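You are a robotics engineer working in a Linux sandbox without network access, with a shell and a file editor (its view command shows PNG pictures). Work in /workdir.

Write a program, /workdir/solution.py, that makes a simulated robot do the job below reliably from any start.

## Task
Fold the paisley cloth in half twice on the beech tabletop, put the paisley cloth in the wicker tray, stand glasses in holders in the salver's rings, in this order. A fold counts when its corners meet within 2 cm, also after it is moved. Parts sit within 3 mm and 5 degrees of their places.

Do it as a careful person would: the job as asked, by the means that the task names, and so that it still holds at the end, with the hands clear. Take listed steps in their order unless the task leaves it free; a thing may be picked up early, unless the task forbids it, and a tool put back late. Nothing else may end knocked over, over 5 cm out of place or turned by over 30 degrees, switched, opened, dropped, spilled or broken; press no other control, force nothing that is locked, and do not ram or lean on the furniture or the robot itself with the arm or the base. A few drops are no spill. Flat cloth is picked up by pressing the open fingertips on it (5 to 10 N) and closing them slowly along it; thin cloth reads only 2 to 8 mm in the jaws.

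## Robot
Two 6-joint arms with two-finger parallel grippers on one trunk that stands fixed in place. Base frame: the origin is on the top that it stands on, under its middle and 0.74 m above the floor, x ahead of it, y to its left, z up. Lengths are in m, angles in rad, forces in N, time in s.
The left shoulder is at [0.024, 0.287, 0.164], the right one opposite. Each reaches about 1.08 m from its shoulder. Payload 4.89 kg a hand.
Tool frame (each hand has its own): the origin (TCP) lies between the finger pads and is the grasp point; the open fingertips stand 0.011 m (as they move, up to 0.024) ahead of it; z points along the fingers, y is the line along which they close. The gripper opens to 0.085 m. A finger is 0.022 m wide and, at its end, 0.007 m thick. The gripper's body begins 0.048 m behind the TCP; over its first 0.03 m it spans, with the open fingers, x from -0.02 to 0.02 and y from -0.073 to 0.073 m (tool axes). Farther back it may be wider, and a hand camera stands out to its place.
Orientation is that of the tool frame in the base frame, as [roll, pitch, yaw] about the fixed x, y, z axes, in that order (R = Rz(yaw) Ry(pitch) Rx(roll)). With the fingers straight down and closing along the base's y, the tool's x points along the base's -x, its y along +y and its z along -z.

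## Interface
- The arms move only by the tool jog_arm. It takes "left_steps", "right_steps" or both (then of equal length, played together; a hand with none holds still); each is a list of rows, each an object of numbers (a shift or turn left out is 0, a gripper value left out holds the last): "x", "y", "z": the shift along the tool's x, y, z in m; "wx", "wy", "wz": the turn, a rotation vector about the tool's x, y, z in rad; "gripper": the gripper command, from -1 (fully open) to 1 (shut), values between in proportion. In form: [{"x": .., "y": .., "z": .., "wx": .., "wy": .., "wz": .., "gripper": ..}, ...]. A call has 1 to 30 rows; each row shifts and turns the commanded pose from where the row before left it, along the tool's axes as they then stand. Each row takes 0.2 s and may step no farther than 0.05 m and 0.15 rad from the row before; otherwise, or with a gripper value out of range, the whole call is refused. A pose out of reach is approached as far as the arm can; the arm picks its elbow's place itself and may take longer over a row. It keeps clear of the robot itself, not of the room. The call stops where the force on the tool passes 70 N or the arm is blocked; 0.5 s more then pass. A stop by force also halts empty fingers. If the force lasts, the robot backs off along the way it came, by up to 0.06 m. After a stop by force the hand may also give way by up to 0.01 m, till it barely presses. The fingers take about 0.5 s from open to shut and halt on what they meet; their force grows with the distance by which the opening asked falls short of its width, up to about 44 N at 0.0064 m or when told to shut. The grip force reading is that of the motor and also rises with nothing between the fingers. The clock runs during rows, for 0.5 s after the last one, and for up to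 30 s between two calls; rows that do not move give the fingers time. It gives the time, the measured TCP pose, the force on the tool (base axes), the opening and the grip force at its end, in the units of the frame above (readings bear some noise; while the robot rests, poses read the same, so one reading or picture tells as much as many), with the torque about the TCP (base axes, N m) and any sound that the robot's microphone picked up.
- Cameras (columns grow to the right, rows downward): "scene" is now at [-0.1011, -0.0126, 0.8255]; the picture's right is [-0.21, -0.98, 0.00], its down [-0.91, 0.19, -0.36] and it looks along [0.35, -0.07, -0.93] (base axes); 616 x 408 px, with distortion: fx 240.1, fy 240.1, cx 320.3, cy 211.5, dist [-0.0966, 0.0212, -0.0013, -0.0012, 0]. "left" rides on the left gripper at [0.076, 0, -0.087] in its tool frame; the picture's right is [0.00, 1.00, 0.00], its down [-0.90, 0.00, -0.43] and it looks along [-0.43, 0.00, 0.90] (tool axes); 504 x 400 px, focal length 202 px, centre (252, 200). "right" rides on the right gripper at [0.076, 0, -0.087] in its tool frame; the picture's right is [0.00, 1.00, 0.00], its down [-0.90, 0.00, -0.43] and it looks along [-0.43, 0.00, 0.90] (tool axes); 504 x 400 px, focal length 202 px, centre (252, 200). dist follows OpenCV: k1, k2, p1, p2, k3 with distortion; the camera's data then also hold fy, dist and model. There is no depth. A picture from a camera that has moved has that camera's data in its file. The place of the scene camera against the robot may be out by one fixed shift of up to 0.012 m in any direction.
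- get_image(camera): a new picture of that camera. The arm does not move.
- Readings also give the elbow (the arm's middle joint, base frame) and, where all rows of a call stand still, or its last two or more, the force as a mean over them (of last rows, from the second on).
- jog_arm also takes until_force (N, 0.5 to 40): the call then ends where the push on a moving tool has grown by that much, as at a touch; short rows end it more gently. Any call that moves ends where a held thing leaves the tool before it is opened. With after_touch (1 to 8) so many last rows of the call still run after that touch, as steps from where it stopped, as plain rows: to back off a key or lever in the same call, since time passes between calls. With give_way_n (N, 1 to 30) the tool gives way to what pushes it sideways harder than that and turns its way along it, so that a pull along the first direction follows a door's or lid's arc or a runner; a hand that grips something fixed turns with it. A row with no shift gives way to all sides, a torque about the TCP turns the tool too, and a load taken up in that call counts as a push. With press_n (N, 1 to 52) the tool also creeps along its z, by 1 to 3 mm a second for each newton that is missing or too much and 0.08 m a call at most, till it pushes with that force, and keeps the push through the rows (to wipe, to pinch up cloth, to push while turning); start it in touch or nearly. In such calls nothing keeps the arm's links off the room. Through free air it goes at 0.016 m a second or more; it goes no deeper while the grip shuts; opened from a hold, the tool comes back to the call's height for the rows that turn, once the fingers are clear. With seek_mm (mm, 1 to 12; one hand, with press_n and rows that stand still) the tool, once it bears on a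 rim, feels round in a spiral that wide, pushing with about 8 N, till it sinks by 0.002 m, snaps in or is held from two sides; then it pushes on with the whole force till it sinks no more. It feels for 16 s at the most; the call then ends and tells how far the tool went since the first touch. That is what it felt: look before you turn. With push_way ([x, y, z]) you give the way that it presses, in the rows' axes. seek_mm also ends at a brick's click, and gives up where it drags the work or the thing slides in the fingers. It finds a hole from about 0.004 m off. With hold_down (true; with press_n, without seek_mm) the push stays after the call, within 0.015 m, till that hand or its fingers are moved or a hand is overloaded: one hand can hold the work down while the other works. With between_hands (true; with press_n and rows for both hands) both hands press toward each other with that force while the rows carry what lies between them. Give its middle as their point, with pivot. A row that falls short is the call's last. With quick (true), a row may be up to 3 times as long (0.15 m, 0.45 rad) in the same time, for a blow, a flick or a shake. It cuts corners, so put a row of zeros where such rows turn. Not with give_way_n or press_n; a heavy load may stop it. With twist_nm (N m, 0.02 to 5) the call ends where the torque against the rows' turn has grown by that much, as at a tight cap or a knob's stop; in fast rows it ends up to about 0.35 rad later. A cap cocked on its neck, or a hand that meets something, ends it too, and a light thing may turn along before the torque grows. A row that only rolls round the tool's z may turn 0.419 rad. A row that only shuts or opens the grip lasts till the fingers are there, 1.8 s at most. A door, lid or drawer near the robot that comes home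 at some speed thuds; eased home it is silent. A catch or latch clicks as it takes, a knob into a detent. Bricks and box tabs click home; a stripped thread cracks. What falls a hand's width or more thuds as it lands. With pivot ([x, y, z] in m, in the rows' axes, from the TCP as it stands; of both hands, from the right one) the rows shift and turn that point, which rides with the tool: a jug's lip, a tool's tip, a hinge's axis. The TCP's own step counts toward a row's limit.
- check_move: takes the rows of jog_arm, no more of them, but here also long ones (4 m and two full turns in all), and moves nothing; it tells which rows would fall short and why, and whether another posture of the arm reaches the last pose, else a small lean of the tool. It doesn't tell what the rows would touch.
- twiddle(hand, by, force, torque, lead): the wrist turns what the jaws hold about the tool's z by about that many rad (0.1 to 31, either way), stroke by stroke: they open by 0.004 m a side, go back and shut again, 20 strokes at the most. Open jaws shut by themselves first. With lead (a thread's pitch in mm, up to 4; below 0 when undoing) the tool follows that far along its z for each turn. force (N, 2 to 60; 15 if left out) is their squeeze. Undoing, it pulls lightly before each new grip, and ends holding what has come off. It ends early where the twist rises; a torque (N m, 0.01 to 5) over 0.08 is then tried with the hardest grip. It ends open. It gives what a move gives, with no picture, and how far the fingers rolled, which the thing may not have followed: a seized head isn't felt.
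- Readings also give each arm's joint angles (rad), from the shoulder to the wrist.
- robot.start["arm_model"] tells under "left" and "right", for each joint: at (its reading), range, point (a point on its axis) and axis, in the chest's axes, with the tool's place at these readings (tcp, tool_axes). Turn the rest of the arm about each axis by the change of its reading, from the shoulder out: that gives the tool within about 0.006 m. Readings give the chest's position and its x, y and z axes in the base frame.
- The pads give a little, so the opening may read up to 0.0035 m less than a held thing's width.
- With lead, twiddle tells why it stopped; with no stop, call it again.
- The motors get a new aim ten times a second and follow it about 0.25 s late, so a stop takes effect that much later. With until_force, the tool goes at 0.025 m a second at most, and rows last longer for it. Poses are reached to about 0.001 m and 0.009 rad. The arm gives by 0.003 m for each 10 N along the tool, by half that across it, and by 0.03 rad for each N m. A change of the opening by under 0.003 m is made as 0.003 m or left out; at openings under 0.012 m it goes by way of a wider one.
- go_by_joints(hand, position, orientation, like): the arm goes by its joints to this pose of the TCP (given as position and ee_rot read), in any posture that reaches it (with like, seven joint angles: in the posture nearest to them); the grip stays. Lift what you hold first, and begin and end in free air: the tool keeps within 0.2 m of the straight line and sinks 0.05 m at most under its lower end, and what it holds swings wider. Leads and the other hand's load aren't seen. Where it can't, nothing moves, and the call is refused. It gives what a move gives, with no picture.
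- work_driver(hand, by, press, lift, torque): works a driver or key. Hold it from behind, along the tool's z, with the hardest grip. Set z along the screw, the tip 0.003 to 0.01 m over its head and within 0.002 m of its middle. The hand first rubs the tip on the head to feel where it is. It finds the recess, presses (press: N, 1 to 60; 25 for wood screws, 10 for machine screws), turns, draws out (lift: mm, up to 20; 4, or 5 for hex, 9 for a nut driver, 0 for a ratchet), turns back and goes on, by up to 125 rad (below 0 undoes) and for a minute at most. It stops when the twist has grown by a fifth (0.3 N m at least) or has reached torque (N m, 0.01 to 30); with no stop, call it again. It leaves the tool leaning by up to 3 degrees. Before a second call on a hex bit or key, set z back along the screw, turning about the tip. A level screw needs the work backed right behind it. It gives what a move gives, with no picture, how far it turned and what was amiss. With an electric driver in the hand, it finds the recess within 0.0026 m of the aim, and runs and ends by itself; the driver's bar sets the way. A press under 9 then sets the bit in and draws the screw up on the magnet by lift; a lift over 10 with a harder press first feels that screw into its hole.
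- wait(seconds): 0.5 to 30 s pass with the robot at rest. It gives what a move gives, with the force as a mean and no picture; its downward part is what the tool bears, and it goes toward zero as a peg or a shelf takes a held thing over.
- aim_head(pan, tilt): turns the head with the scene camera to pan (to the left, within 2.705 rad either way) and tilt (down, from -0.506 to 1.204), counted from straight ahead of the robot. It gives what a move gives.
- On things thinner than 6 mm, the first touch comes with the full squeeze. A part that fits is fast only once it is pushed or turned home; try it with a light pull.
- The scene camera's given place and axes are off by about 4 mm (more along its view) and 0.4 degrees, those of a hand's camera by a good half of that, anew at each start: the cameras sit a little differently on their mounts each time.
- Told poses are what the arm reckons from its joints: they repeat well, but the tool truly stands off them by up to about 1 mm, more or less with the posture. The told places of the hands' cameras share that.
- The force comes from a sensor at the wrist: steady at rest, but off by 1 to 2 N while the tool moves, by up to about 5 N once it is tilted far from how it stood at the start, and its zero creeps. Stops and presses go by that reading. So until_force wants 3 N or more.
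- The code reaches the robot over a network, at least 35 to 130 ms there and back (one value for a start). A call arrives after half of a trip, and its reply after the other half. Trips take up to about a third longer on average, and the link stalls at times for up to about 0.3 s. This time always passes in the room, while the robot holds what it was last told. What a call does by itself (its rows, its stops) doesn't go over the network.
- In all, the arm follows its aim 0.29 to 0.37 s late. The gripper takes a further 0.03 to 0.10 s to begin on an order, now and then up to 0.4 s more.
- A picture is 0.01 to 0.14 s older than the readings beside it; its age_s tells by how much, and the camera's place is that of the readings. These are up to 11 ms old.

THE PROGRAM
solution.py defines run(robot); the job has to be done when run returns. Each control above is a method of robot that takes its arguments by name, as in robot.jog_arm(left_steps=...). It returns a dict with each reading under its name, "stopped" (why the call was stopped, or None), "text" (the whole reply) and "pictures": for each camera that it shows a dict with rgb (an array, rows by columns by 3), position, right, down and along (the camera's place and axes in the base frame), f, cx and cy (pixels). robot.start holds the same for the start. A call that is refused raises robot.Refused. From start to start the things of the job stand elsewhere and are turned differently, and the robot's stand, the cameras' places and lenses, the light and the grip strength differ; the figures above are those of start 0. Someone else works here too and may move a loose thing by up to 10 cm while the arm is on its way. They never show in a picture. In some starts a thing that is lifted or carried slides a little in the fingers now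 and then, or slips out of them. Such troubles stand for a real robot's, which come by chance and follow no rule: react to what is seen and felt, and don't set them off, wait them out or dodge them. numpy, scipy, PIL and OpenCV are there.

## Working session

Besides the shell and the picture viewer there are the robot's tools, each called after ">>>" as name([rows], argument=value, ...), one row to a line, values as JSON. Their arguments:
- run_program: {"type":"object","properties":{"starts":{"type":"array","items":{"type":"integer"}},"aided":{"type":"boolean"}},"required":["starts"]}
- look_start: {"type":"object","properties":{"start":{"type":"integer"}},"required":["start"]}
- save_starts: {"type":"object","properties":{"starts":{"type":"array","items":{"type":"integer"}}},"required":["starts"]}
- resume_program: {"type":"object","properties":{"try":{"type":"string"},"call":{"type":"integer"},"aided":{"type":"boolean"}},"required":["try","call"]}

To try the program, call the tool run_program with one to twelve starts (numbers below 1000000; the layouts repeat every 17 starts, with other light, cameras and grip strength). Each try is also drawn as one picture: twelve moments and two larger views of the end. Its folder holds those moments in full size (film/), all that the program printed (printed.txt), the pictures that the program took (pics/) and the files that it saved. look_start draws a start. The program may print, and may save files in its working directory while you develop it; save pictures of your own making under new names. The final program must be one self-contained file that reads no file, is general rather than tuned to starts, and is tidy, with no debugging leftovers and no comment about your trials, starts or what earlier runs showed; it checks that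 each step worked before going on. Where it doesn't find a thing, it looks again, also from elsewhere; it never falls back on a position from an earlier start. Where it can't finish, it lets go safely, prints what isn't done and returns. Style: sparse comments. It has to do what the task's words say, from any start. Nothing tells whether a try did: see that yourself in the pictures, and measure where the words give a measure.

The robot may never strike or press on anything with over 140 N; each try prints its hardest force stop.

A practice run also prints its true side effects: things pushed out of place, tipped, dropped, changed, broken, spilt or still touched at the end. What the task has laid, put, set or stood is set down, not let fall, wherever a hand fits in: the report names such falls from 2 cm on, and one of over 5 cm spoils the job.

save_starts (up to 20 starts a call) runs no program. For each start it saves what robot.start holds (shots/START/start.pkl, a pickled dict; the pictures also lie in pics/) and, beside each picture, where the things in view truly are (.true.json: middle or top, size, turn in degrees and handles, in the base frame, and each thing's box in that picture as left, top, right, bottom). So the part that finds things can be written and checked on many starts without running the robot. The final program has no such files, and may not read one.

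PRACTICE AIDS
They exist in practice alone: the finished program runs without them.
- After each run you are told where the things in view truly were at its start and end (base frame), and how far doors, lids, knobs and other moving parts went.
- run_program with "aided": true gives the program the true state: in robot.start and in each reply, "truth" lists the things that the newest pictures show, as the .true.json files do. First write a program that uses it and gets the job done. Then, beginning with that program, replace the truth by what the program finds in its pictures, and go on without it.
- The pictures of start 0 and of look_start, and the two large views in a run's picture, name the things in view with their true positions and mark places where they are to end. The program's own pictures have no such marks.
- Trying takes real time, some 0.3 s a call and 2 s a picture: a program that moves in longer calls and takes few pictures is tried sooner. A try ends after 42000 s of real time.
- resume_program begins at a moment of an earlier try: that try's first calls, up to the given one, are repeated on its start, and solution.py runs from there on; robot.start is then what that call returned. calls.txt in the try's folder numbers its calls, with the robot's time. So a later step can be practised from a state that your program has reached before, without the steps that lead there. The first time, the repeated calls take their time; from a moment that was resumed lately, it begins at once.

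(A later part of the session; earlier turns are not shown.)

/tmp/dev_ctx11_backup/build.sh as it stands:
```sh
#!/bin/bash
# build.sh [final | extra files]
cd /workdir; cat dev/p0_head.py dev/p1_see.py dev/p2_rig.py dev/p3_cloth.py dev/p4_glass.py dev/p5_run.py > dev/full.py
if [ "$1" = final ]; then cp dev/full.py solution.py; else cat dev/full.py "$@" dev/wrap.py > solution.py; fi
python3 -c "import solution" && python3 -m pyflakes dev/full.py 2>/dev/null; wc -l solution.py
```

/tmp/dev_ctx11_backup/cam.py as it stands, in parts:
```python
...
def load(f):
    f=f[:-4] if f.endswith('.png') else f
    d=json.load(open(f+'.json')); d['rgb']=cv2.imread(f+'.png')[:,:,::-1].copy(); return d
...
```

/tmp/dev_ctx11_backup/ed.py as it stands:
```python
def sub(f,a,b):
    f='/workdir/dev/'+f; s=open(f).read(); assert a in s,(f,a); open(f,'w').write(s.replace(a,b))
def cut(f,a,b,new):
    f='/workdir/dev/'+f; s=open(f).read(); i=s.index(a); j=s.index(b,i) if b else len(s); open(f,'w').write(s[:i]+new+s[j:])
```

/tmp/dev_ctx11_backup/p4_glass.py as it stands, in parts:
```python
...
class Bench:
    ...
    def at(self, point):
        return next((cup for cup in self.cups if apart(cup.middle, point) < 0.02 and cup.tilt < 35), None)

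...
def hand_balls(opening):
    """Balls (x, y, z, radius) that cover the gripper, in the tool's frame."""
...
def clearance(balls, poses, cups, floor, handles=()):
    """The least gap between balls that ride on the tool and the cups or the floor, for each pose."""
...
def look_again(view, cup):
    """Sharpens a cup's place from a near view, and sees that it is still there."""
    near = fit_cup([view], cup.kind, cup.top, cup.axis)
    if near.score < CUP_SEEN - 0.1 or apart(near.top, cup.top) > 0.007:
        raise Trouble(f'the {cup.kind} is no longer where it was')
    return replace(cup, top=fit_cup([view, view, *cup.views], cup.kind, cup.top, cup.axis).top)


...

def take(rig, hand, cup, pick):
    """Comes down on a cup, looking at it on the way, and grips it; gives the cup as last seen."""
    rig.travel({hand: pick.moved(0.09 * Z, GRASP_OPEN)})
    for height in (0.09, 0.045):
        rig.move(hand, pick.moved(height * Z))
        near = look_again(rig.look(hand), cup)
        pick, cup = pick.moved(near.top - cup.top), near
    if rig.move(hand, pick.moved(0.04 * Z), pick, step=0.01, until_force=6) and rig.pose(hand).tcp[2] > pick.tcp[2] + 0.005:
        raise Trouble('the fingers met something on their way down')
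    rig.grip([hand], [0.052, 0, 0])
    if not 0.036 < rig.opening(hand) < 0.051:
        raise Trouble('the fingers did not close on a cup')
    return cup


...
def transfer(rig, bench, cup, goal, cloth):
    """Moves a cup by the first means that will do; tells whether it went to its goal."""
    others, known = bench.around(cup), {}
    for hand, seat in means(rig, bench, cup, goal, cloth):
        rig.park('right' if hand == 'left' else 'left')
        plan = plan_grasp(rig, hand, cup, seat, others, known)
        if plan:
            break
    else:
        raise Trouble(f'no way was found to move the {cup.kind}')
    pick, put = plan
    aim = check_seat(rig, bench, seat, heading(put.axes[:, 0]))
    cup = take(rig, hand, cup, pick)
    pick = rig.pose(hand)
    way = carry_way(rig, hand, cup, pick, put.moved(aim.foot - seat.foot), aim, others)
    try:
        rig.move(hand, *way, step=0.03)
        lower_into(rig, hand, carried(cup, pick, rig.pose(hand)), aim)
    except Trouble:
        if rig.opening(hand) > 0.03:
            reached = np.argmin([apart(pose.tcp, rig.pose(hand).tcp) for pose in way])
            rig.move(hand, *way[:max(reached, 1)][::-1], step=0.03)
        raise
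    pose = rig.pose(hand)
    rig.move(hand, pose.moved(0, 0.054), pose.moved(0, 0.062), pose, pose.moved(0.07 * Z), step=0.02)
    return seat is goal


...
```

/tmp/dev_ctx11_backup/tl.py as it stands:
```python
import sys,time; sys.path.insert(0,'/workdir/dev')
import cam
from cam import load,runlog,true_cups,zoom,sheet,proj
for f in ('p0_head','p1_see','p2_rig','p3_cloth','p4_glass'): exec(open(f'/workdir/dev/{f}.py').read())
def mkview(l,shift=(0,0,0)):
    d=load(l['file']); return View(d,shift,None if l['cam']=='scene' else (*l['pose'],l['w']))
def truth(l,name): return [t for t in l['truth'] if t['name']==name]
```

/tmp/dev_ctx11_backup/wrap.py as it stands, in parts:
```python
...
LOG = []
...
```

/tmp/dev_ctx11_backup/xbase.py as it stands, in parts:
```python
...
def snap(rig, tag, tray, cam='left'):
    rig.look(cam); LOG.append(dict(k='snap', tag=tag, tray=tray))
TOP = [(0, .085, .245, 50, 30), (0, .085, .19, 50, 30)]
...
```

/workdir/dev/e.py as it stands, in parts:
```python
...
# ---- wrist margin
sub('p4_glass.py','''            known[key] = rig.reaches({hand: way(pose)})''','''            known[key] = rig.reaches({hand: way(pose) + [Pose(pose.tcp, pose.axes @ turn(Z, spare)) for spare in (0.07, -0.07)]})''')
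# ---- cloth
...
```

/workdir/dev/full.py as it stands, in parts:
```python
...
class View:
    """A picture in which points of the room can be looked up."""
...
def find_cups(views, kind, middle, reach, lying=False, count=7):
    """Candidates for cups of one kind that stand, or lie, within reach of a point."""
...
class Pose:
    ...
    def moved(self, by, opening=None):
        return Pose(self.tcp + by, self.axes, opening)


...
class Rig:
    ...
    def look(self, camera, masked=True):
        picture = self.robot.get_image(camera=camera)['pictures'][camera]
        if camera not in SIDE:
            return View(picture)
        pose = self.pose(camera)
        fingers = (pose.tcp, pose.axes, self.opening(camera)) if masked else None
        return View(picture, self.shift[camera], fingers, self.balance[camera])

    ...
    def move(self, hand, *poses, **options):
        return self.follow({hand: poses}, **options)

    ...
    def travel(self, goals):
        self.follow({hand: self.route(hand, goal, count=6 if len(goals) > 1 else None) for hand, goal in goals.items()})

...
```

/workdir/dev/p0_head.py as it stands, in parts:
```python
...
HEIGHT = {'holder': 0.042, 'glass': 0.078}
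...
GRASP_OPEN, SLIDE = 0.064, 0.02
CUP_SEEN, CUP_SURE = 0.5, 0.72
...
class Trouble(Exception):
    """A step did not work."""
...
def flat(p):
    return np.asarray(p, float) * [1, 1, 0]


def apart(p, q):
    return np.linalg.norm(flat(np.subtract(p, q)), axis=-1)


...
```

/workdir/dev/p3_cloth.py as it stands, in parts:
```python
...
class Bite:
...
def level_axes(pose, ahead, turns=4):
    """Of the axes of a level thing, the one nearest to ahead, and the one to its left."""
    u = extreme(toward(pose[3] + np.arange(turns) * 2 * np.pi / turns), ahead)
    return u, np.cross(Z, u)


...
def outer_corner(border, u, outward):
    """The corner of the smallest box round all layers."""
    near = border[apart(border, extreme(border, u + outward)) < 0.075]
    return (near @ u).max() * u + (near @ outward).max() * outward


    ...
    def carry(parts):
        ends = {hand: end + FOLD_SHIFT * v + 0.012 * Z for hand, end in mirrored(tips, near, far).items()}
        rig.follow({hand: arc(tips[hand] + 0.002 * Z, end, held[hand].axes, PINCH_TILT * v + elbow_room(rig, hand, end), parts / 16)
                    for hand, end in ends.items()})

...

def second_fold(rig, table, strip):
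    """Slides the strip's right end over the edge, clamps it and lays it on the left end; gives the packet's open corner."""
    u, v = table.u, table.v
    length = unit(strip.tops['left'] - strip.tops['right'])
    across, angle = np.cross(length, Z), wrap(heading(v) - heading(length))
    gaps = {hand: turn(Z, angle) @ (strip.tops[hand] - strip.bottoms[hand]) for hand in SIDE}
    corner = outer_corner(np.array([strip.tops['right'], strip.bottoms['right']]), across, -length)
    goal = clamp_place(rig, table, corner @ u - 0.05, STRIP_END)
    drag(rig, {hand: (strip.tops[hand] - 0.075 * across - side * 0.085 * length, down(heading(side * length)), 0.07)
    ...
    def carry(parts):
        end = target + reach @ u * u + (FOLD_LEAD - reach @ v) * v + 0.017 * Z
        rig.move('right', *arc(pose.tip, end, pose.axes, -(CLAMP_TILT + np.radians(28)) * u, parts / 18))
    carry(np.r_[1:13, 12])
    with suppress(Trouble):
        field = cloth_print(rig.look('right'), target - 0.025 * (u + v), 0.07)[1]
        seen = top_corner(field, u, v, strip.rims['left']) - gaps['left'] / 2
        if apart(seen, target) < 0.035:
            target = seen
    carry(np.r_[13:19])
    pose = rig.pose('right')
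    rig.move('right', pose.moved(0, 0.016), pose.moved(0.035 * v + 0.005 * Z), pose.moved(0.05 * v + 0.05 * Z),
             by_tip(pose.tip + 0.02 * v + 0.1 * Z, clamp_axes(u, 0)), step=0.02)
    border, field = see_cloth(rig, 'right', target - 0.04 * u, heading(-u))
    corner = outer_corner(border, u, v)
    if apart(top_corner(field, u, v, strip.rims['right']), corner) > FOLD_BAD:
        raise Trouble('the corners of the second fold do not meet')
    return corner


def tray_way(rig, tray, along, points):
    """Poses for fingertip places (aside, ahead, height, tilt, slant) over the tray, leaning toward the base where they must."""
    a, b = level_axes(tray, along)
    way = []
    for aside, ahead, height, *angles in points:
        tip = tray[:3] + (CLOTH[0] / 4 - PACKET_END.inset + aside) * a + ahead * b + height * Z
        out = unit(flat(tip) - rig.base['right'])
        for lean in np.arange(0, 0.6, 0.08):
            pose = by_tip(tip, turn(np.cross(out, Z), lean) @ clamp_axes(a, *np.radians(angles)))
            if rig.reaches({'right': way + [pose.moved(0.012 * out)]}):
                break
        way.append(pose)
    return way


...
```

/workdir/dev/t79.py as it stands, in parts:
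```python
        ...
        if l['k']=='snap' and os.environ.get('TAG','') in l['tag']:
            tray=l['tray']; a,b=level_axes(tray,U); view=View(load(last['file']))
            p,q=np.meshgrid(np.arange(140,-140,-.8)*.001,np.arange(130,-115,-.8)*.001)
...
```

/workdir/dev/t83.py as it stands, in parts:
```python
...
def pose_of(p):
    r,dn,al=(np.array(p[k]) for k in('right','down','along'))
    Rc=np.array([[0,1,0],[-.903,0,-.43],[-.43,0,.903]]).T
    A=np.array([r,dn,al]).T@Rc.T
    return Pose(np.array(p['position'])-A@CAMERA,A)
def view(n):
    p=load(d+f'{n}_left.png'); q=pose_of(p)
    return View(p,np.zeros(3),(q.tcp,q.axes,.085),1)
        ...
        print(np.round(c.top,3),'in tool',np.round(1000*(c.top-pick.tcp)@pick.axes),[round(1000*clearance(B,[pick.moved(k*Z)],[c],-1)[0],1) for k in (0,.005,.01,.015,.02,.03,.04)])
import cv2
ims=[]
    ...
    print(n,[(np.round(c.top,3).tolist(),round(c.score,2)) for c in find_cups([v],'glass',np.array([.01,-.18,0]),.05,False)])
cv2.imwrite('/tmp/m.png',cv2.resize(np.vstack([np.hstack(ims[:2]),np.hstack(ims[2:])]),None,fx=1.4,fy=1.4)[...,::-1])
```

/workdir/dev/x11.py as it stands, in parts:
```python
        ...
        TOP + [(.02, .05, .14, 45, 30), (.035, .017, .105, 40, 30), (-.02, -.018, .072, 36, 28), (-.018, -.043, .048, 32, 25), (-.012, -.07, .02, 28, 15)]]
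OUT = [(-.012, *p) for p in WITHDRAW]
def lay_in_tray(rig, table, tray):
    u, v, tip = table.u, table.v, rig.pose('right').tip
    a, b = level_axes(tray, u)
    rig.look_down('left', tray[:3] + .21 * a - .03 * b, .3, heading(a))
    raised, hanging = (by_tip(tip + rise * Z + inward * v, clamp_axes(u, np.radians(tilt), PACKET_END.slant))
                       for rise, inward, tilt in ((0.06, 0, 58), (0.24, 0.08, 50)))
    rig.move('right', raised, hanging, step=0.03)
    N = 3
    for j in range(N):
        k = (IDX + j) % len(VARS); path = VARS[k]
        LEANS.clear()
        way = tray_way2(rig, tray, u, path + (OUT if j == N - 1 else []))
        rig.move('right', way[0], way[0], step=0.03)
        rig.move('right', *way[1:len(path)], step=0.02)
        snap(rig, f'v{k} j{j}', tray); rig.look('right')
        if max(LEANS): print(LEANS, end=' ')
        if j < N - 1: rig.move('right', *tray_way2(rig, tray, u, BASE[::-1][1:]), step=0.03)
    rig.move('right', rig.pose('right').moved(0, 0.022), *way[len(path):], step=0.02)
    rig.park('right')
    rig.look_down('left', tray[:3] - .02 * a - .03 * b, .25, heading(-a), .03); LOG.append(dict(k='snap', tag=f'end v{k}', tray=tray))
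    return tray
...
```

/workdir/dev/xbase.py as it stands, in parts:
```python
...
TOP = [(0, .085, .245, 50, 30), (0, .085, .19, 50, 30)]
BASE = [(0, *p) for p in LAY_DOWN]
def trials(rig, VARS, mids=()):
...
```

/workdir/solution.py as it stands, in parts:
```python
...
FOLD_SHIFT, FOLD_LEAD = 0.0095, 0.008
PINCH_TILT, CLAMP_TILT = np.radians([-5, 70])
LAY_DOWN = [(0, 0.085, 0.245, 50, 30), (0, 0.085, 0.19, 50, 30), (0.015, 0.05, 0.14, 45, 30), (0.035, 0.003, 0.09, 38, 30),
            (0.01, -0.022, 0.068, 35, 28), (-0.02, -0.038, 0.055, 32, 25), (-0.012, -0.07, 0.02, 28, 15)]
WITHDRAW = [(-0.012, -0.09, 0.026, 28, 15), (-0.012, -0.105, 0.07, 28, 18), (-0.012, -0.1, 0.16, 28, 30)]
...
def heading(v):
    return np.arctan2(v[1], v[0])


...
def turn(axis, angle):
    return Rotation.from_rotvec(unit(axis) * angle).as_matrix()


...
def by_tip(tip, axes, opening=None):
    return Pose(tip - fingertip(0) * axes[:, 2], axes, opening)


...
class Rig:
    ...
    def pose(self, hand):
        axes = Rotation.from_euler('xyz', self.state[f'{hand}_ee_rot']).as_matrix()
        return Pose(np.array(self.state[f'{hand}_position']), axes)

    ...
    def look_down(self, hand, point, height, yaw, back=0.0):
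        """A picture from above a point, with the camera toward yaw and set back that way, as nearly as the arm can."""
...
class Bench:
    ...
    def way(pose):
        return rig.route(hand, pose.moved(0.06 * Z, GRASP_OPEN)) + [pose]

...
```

```bash
cd /workdir/dev; python3 - <<'E'
from ed import sub
sub('p4_glass.py','''def take(rig, hand, cup, pick):
    """Comes down on a cup, looking at it on the way, and grips it; gives the cup as last seen."""
    rig.travel({hand: pick.moved(0.09 * Z, GRASP_OPEN)})
    for height in (0.09, 0.045):
        rig.move(hand, pick.moved(height * Z))
        near = look_again(rig.look(hand), cup)
        pick, cup = pick.moved(near.top - cup.top), near
''','''def check_way_down(view, pick, known):
    """No other cup has come to stand where the fingers are about to go."""
    found = [cup for kind in HEIGHT for cup in find_cups([view], kind, pick.tcp, 0.09, count=4) if cup.score > CUP_SURE + 0.1]
    new = [cup for cup in found if all(apart(cup.middle, other.middle) > 0.012 for other in known)]
    if clearance(hand_balls(GRASP_OPEN), [pick.moved(k * Z) for k in (0, 0.015, 0.03)], new, -1).min() < 0.008:
        raise Trouble('a cup has been moved into the way')


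def take(rig, hand, cup, pick, others):
    """Comes down on a cup, looking at it on the way, and grips it; gives the cup as last seen."""
    rig.travel({hand: pick.moved(0.09 * Z, GRASP_OPEN)})
    for height, first in ((0.09, True), (0.045, False)):
        rig.move(hand, pick.moved(height * Z))
        view = rig.look(hand)
        near = look_again(view, cup)
        pick, cup = pick.moved(near.top - cup.top), near
        if first:
            check_way_down(view, pick, [cup, *others])
''')
sub('p4_glass.py','cup = take(rig, hand, cup, pick)','cup = take(rig, hand, cup, pick, others)')
E
cat > t85.py <<'E'
exec(open('/workdir/dev/t83.py').read().split('import cv2')[0].replace('print(','(lambda *a:0)('))
for n,known in ((318,keep),(293,keep)):
    q=pose_of(load(d+f'{n}_left.png'))
    try: check_way_down(view(n),q.moved(-.09*Z),known); print(n,'clear')
    except Trouble as e: print(n,e)
E
python3 t85.py
cat > t86.py <<'E'
from lg import *
from tl import *
import cv2, json
tiles=[]
for d in sorted(glob.glob('runs/'+sys.argv[1])):
    fs=sorted(glob.glob(d+'/pics/*right.png'),key=lambda f:int(f.split('/')[-1].split('_')[0]))
    J=[json.load(open(f[:-3]+'json')) for f in fs]
    # the look over the packet after the second fold: highest v among pictures at height .23
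    c=[(np.array(j['position'])@V,f) for j,f in zip(J,fs) if abs(j['position'][2]-.23)<.01 and np.array(j['down'])@U>.5]
    f=max(c)[1]; view=View(load(f)); mid=flat(view.origin)-0.0*U-.085*V
    p,q=np.meshgrid(np.arange(140,-140,-.8)*.001,np.arange(120,-125,-.8)*.001)
    im=np.uint8(np.clip(view.at(view.rgb,mid-p[...,None]*V-q[...,None]*U+0.007*Z),0,255)).copy()
    cv2.line(im,(5,298),(30,298),(0,255,0),2)
    cv2.putText(im,d[5:],(3,15),0,.5,(255,255,0)); tiles.append(im)
tiles+=[0*tiles[0]]*(-len(tiles)%4)
cv2.imwrite('/tmp/m.png',np.vstack([np.hstack(tiles[k:k+4]) for k in range(0,len(tiles),4)])[...,::-1])
E
python3 t86.py '034*'
```

```text
318 a cup has been moved into the way
293 clear
```

View /tmp/m.png

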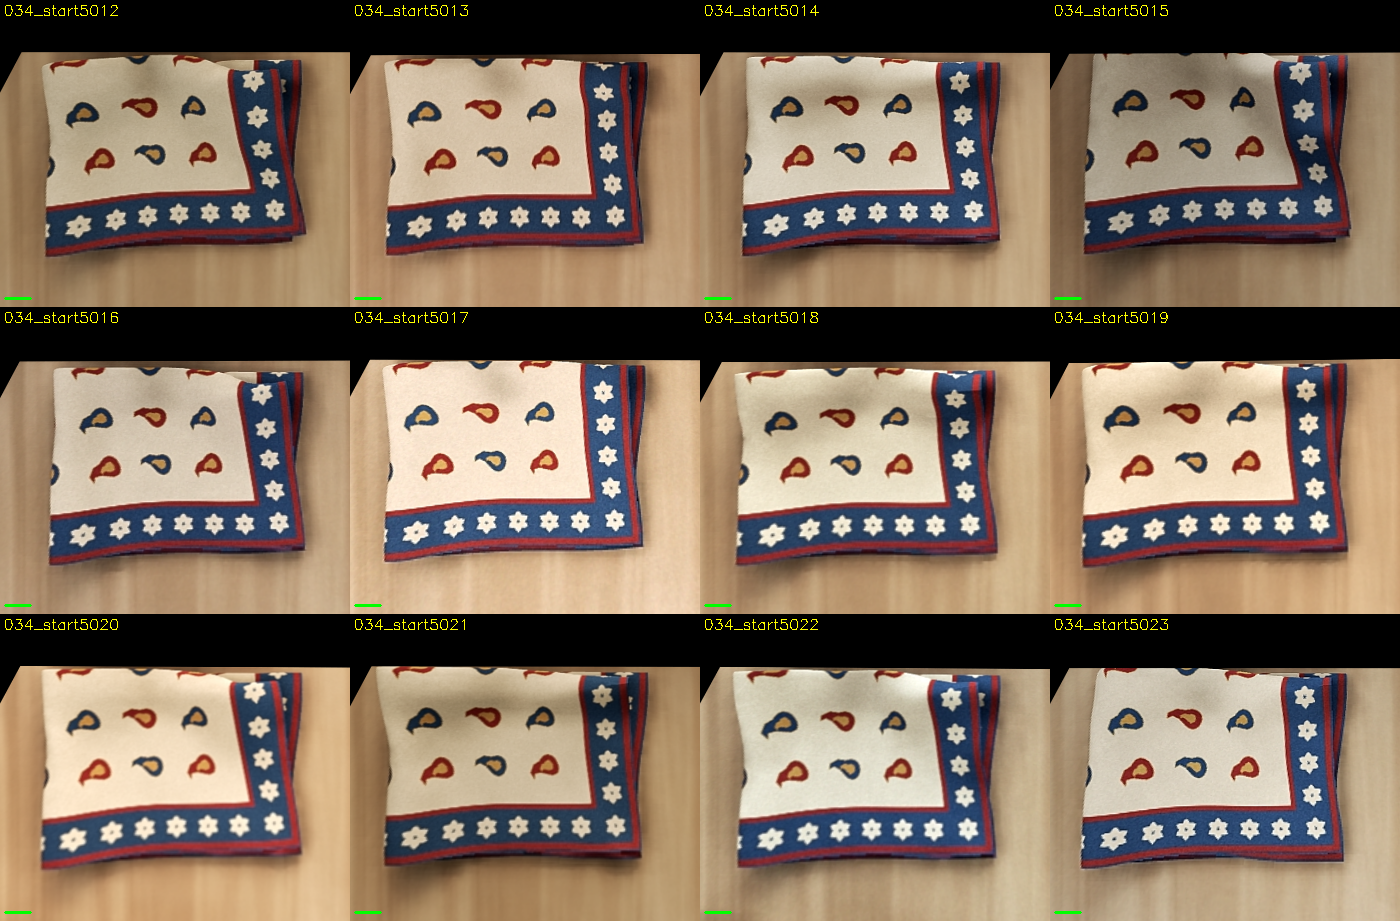

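```bash
cd /workdir; ls -d runs/* | cut -d_ -f1 | uniq -c | tr '\n' ';'; echo; for r in 002 003 004 005 006 007 008 009 010 011 012 013 014 015 016; do f=$(ls -d runs/${r}_* | head -1); echo "== $f $(ls -d runs/${r}_* | wc -l)"; grep -n '^def ' $f/solution.py | awk '{print $2}' | cut -d'(' -f1 | grep -i 'pack\|tray\|stow\|carry\|lay\|clamp' | tr '\n' ' '; echo; done; ls *.md notes* dev/*.md 2>/dev/null
```

```text
      1 runs/002;      1 runs/003;      1 runs/004;      4 runs/005;      2 runs/006;      2 runs/007;      6 runs/008;      8 runs/009;      6 runs/010;      2 runs/011;      9 runs/012;      2 runs/013;      8 runs/014;     12 runs/015;     12 runs/016;      1 runs/017;      1 runs/018;     12 runs/019;     12 runs/020;     12 runs/021;     12 runs/022;     12 runs/023;     12 runs/024;     12 runs/025;     12 runs/026;     12 runs/027;      1 runs/028;      1 runs/029;      1 runs/030;      1 runs/031;     12 runs/032;     12 runs/033;     12 runs/034;
== runs/002_start1 1

== runs/003_start0 1

== runs/004_start5 1

== runs/005_start13 4

== runs/006_start13 2

== runs/007_start13 2
carry 
== runs/008_start13 6
carry 
== runs/009_start1 8
carry 
== runs/010_start13 6
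carry clamp 
== runs/011_start4 2

== runs/012_start0 9

== runs/013_start1 2

== runs/014_start0 8
clamp_pose clamp_way clamp clamp_overhang clamp_place stow fold_and_stow carry_way fold_and_stow 
== runs/015_start1 12
tray_score clamp_pose clamp_way clamp clamp_overhang clamp_place stow fold_and_stow carry_way 
== runs/016_start1 12
tray_score clamp_axes clamp_way clamp_place clamp clamp_overhang stow fold_and_stow carry_way 
NOTES.mdgrep: runs/002_start1/solution.py: No such file or directory
```

```bash
cd /workdir; awk '/^def stow/,/^def fold_and_stow/' runs/014_start0/solution.py
```

```text
def stow(rig, table, stack, tray):
    """Turns the packet's open side over the edge, clamps it there and lays it in the tray from the far side."""
    u, v = table.u, table.v
    goal = table.point(stack @ u - 0.025, OVERHANG)
    drag(rig, {'right': (stack - 0.065 * u - 0.095 * v, heading(-v), 0.04)}, stack, goal, -np.pi / 2, 0.014)
    tray = locate(rig, 'right', 'tray', tray)
    pose, corner = clamp_overhang(rig, table, goal, 0.055, 0.014)
    a, b = level_axes(tray, u)
    end = tray[:3] - (CLOTH[1] / 4 - 0.055 - 0.01) * b - 0.03 * a

    def over(ahead, height, lean):
        return by_tip(end + ahead * a + height * Z, turn(b, -np.radians(lean)) @ down(heading(b)))
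    rig.move('right', by_tip(pose.tip + 0.06 * Z, turn(u, -0.3) @ pose.axes),
             by_tip(pose.tip + 0.19 * Z + 0.08 * v, turn(u, -0.5) @ pose.axes), over(-0.05, 0.2, 45), over(0.125, 0.19, 50), step=0.03)
    rig.move('right', over(0.125, 0.135, 50), over(0.056, 0.089, 35), over(0, 0.018, 25), step=0.02)
    pose = rig.pose('right')
    rig.move('right', pose.moved(0, 0.014), pose.moved(0.015 * (Z - a)), pose.moved(0.1 * Z - 0.04 * a), step=0.02)
    border, field = cloth_print(rig.look_down('right', tray[:3] - 0.05 * a, 0.26, heading(-a)), tray[:3], 0.17)
    if (abs((border - tray[:3]) @ np.c_[a, b]) > np.array(TRAY[:2]) / 2).any():
        raise Trouble('the cloth does not lie inside the tray')


def fold_and_stow(rig, cloth, tray):
```

```bash
cd /workdir/dev; ./build.sh final; cp ../solution.py /tmp/final_v3.py
python3 - <<'E'
src=open('p3_cloth.py').read()
f=src[src.index('def second_fold'):src.index('def tray_way')]
f=f.replace('''    carry(np.r_[13:19])
''','''    end = target + reach @ u * u + (FOLD_LEAD - reach @ v) * v + 0.017 * Z
    rig.move('right', *(by_tip(end - behind * v + height * Z - aside * u, turn(u, -(CLAMP_TILT + np.radians(28)) * part / 18) @ pose.axes)
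                        for part, (behind, height, aside) in zip((13, 14.5, 16, 17, 17.5, 18), LANDINGS[IDX % 2])), step=0.02)
''')
f=f.replace('''    corner = outer_corner(border, u, v)
''','''    corner = outer_corner(border, u, v)
    rig.look_down('right', target - 0.075 * u - .03 * v, .23, heading(-u), .05)
    LOG.append(dict(k='snap', tag=f'fold L{IDX % 2}', tray=np.r_[corner - .075 * u - .1 * v, heading(-u)], flip=True))
''')
x=open('x11.py').read()
a=x.index('VARS ='); b=x.index('OUT =')
x=x[:a]+'''VARS = [TOP + [(.015, .04, .14, 45, 30), (.04, -.03, .1, 38, 30), (.04, -.04, .085, 36, 28), (-.025, -.042, .045, 32, 25), (-.02, -.05, .025, 28, 18), (-.012, -.07, .02, 28, 15)],
        TOP + [(.015, .05, .14, 45, 30), (.05, -.01, .09, 38, 30), (.05, -.03, .07, 35, 28), (-.03, -.04, .04, 32, 25), (-.012, -.07, .02, 28, 15)],
        TOP + [(.015, .03, .14, 45, 30), (.04, -.05, .1, 38, 30), (.04, -.06, .08, 36, 28), (-.025, -.04, .04, 32, 25), (-.02, -.045, .022, 28, 18), (-.012, -.07, .02, 28, 15)]]
LANDINGS = [[(.09, .112, .015), (.05, .085, .03), (.03, .06, .03), (.012, .028, -.003), (.004, .012, -.003), (0, 0, 0)],
            [(.085, .115, 0), (.042, .088, 0), (.022, .062, 0), (.008, .03, 0), (.003, .012, 0), (0, 0, 0)]]
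EXPERIMENT = True
'''+x[b:]
x=x.replace('''        rig.move('right', *way[1:len(path)], step=0.02)
''','''        if j == 0:
            rig.move('right', *way[1:5], step=0.02); snap(rig, f'mid w{k}', tray)
            rig.move('right', *way[5:len(path)], step=0.02)
        else: rig.move('right', *way[1:len(path)], step=0.02)
''').replace("f'v{k} j{j}'","f'w{k} j{j}'").replace("f'end v{k}'","f'end w{k}'")
open('x12.py','w').write(x+f)
from ed import sub
sub('xbase.py','BASE = [(0, *p) for p in LAY_DOWN]','BASE = TOP + [(0, 0.05, 0.14, 45, 30), (0, -0.003, 0.085, 38, 30), (0, -0.043, 0.048, 32, 25), (0, -0.07, 0.02, 28, 15)]')
sub('x12.py','OUT = [(-.012, *p) for p in WITHDRAW]','OUT = list(WITHDRAW)')
open('wrap.py','a').write('''    if globals().get('EXPERIMENT') and IDX == 0: raise RuntimeError('cloth-only experiment, not the whole job')
''')
sub('t79.py','a,b=level_axes(tray,U);',"a,b=level_axes(tray,-U if l.get('flip') else U);")
E
./build.sh dev/xbase.py dev/x12.py; python3 mock.py 2>&1 | tail -3; cat mock.py | head -50
```

```text
1685 solution.py
1876 solution.py
 [-0.      0.342   0.9397]
 [ 0.2588  0.9077 -0.3304]]
48 672
import sys,pickle; sys.path.insert(0,'/workdir')
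import numpy as np, solution as S
from scipy.spatial.transform import Rotation as R
U=np.array([1,1,0])/2**.5;V=np.array([-1,1,0])/2**.5;Z=S.Z
class Mock:
    class Refused(Exception): pass
    def __init__(s):
        s.start=pickle.load(open('/workdir/shots/0/start.pkl','rb')); s.st={k:v for k,v in s.start.items()}; s.rows=0; s.calls=0; s.trace=[]
    def jog_arm(s,**kw):
        st=dict(s.st); s.calls+=1
        for h in S.SIDE:
            rows=kw.get(h+'_steps')
            if rows is None: continue
            assert 1<=len(rows)<=30
            p=np.array(st[h+'_position']); A=R.from_euler('xyz',st[h+'_ee_rot']).as_matrix()
            for r in rows:
                d=np.array([r.get(k,0) for k in 'xyz']); w=np.array([r.get('w'+k,0) for k in 'xyz'])
                assert np.linalg.norm(d)<=.05 and np.linalg.norm(w)<=.15,(d,w)
                p=p+A@d; A=A@R.from_rotvec(w).as_matrix()
                if 'gripper' in r: st[h+'_grip_width']=max(.003,(1-r['gripper'])/2*.085)
                s.trace.append((h,p,A,st[h+'_grip_width']))
            st[h+'_position']=p; st[h+'_ee_rot']=R.from_matrix(A).as_euler('xyz'); st[h+'_force']=[0,0,7]
        st['stopped']=None; s.st=st; return st
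    def check_move(s,**kw): return dict(text='every row is in reach')
    def get_image(s,camera): return dict(s.st,pictures=s.start['pictures'])
def uv(p): return np.round(1000*np.array([p@U,p@V,p[2]])).astype(int)
def box(corner,sv):
    a,b=np.meshgrid(np.arange(0,.15,.002),np.arange(0,.2,.002)); P=corner-a.reshape(-1,1)*U-sv*b.reshape(-1,1)*V
    return P,P-.038*(U+sv*V)
if __name__=='__main__':
  for OPEN in (1,):
    m=Mock(); rig=S.Rig(m); table=S.Table(U,V,-.448)
    seq=[box(table.point(.4,.022),-1),box(table.point(.4,-.378),1),box(table.point(.39,.04),-1),box(table.point(.39,.026 if OPEN else .032),-1),box(np.array([.65,.25,0]),1)]
    S.see_cloth=lambda *a: seq.pop(0); S.watch_tray=lambda rig,table,tray:(None,tray); S.tray_stayed=lambda *a:True
    S.OPEN=OPEN; S.IDX=1; S.corner_droops=lambda rig,f=S.corner_droops: f(rig) or True
    t={h:.45*U+(-.1+.2*k)*V for h,k in S.SIDE.items()}
    strip=S.Strip(t,{h:p+.002 for h,p in t.items()},{h:np.array([.038,.038]) for h in t})
    S.cloth_print=lambda view,m,r:box(m+.02*(U+V),1); S.border_corner=lambda view,g,d:g; keep=list(seq); seq[:]=[box(.43*U+.02*V,1),box(.43*U-.38*V,-1)]+keep
    def pn(rig,cloth):
        rig.travel({h:S.Pose(.157*U+(-.18+.18*k)*V+.026*Z,S.turn(V,-.04)@S.down(S.heading(k*V)),0) for h,k in S.SIDE.items()}); return U,V,{h:np.array([.038,.038]) for h in S.SIDE}
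    S.pinch_near_corners=pn; st=S.first_fold(rig,None); print(uv(st.tops['left']),[ (uv(p),np.round(A[:,2]@np.c_[U,V,Z],2)) for h,p,A,w in m.trace if h=='left' and p[2]<.04][-1])
    c=S.second_fold(rig,table,strip); print(uv(c))
    S.clamp_packet(rig,table,c); print(uv(rig.pose('right').tip),rig.pose('right').axes.T@np.c_[U,V,Z])
    S.lay_in_tray(rig,table,np.r_[.65*U-.26*V,.8]); print(m.calls,len(m.trace))
```

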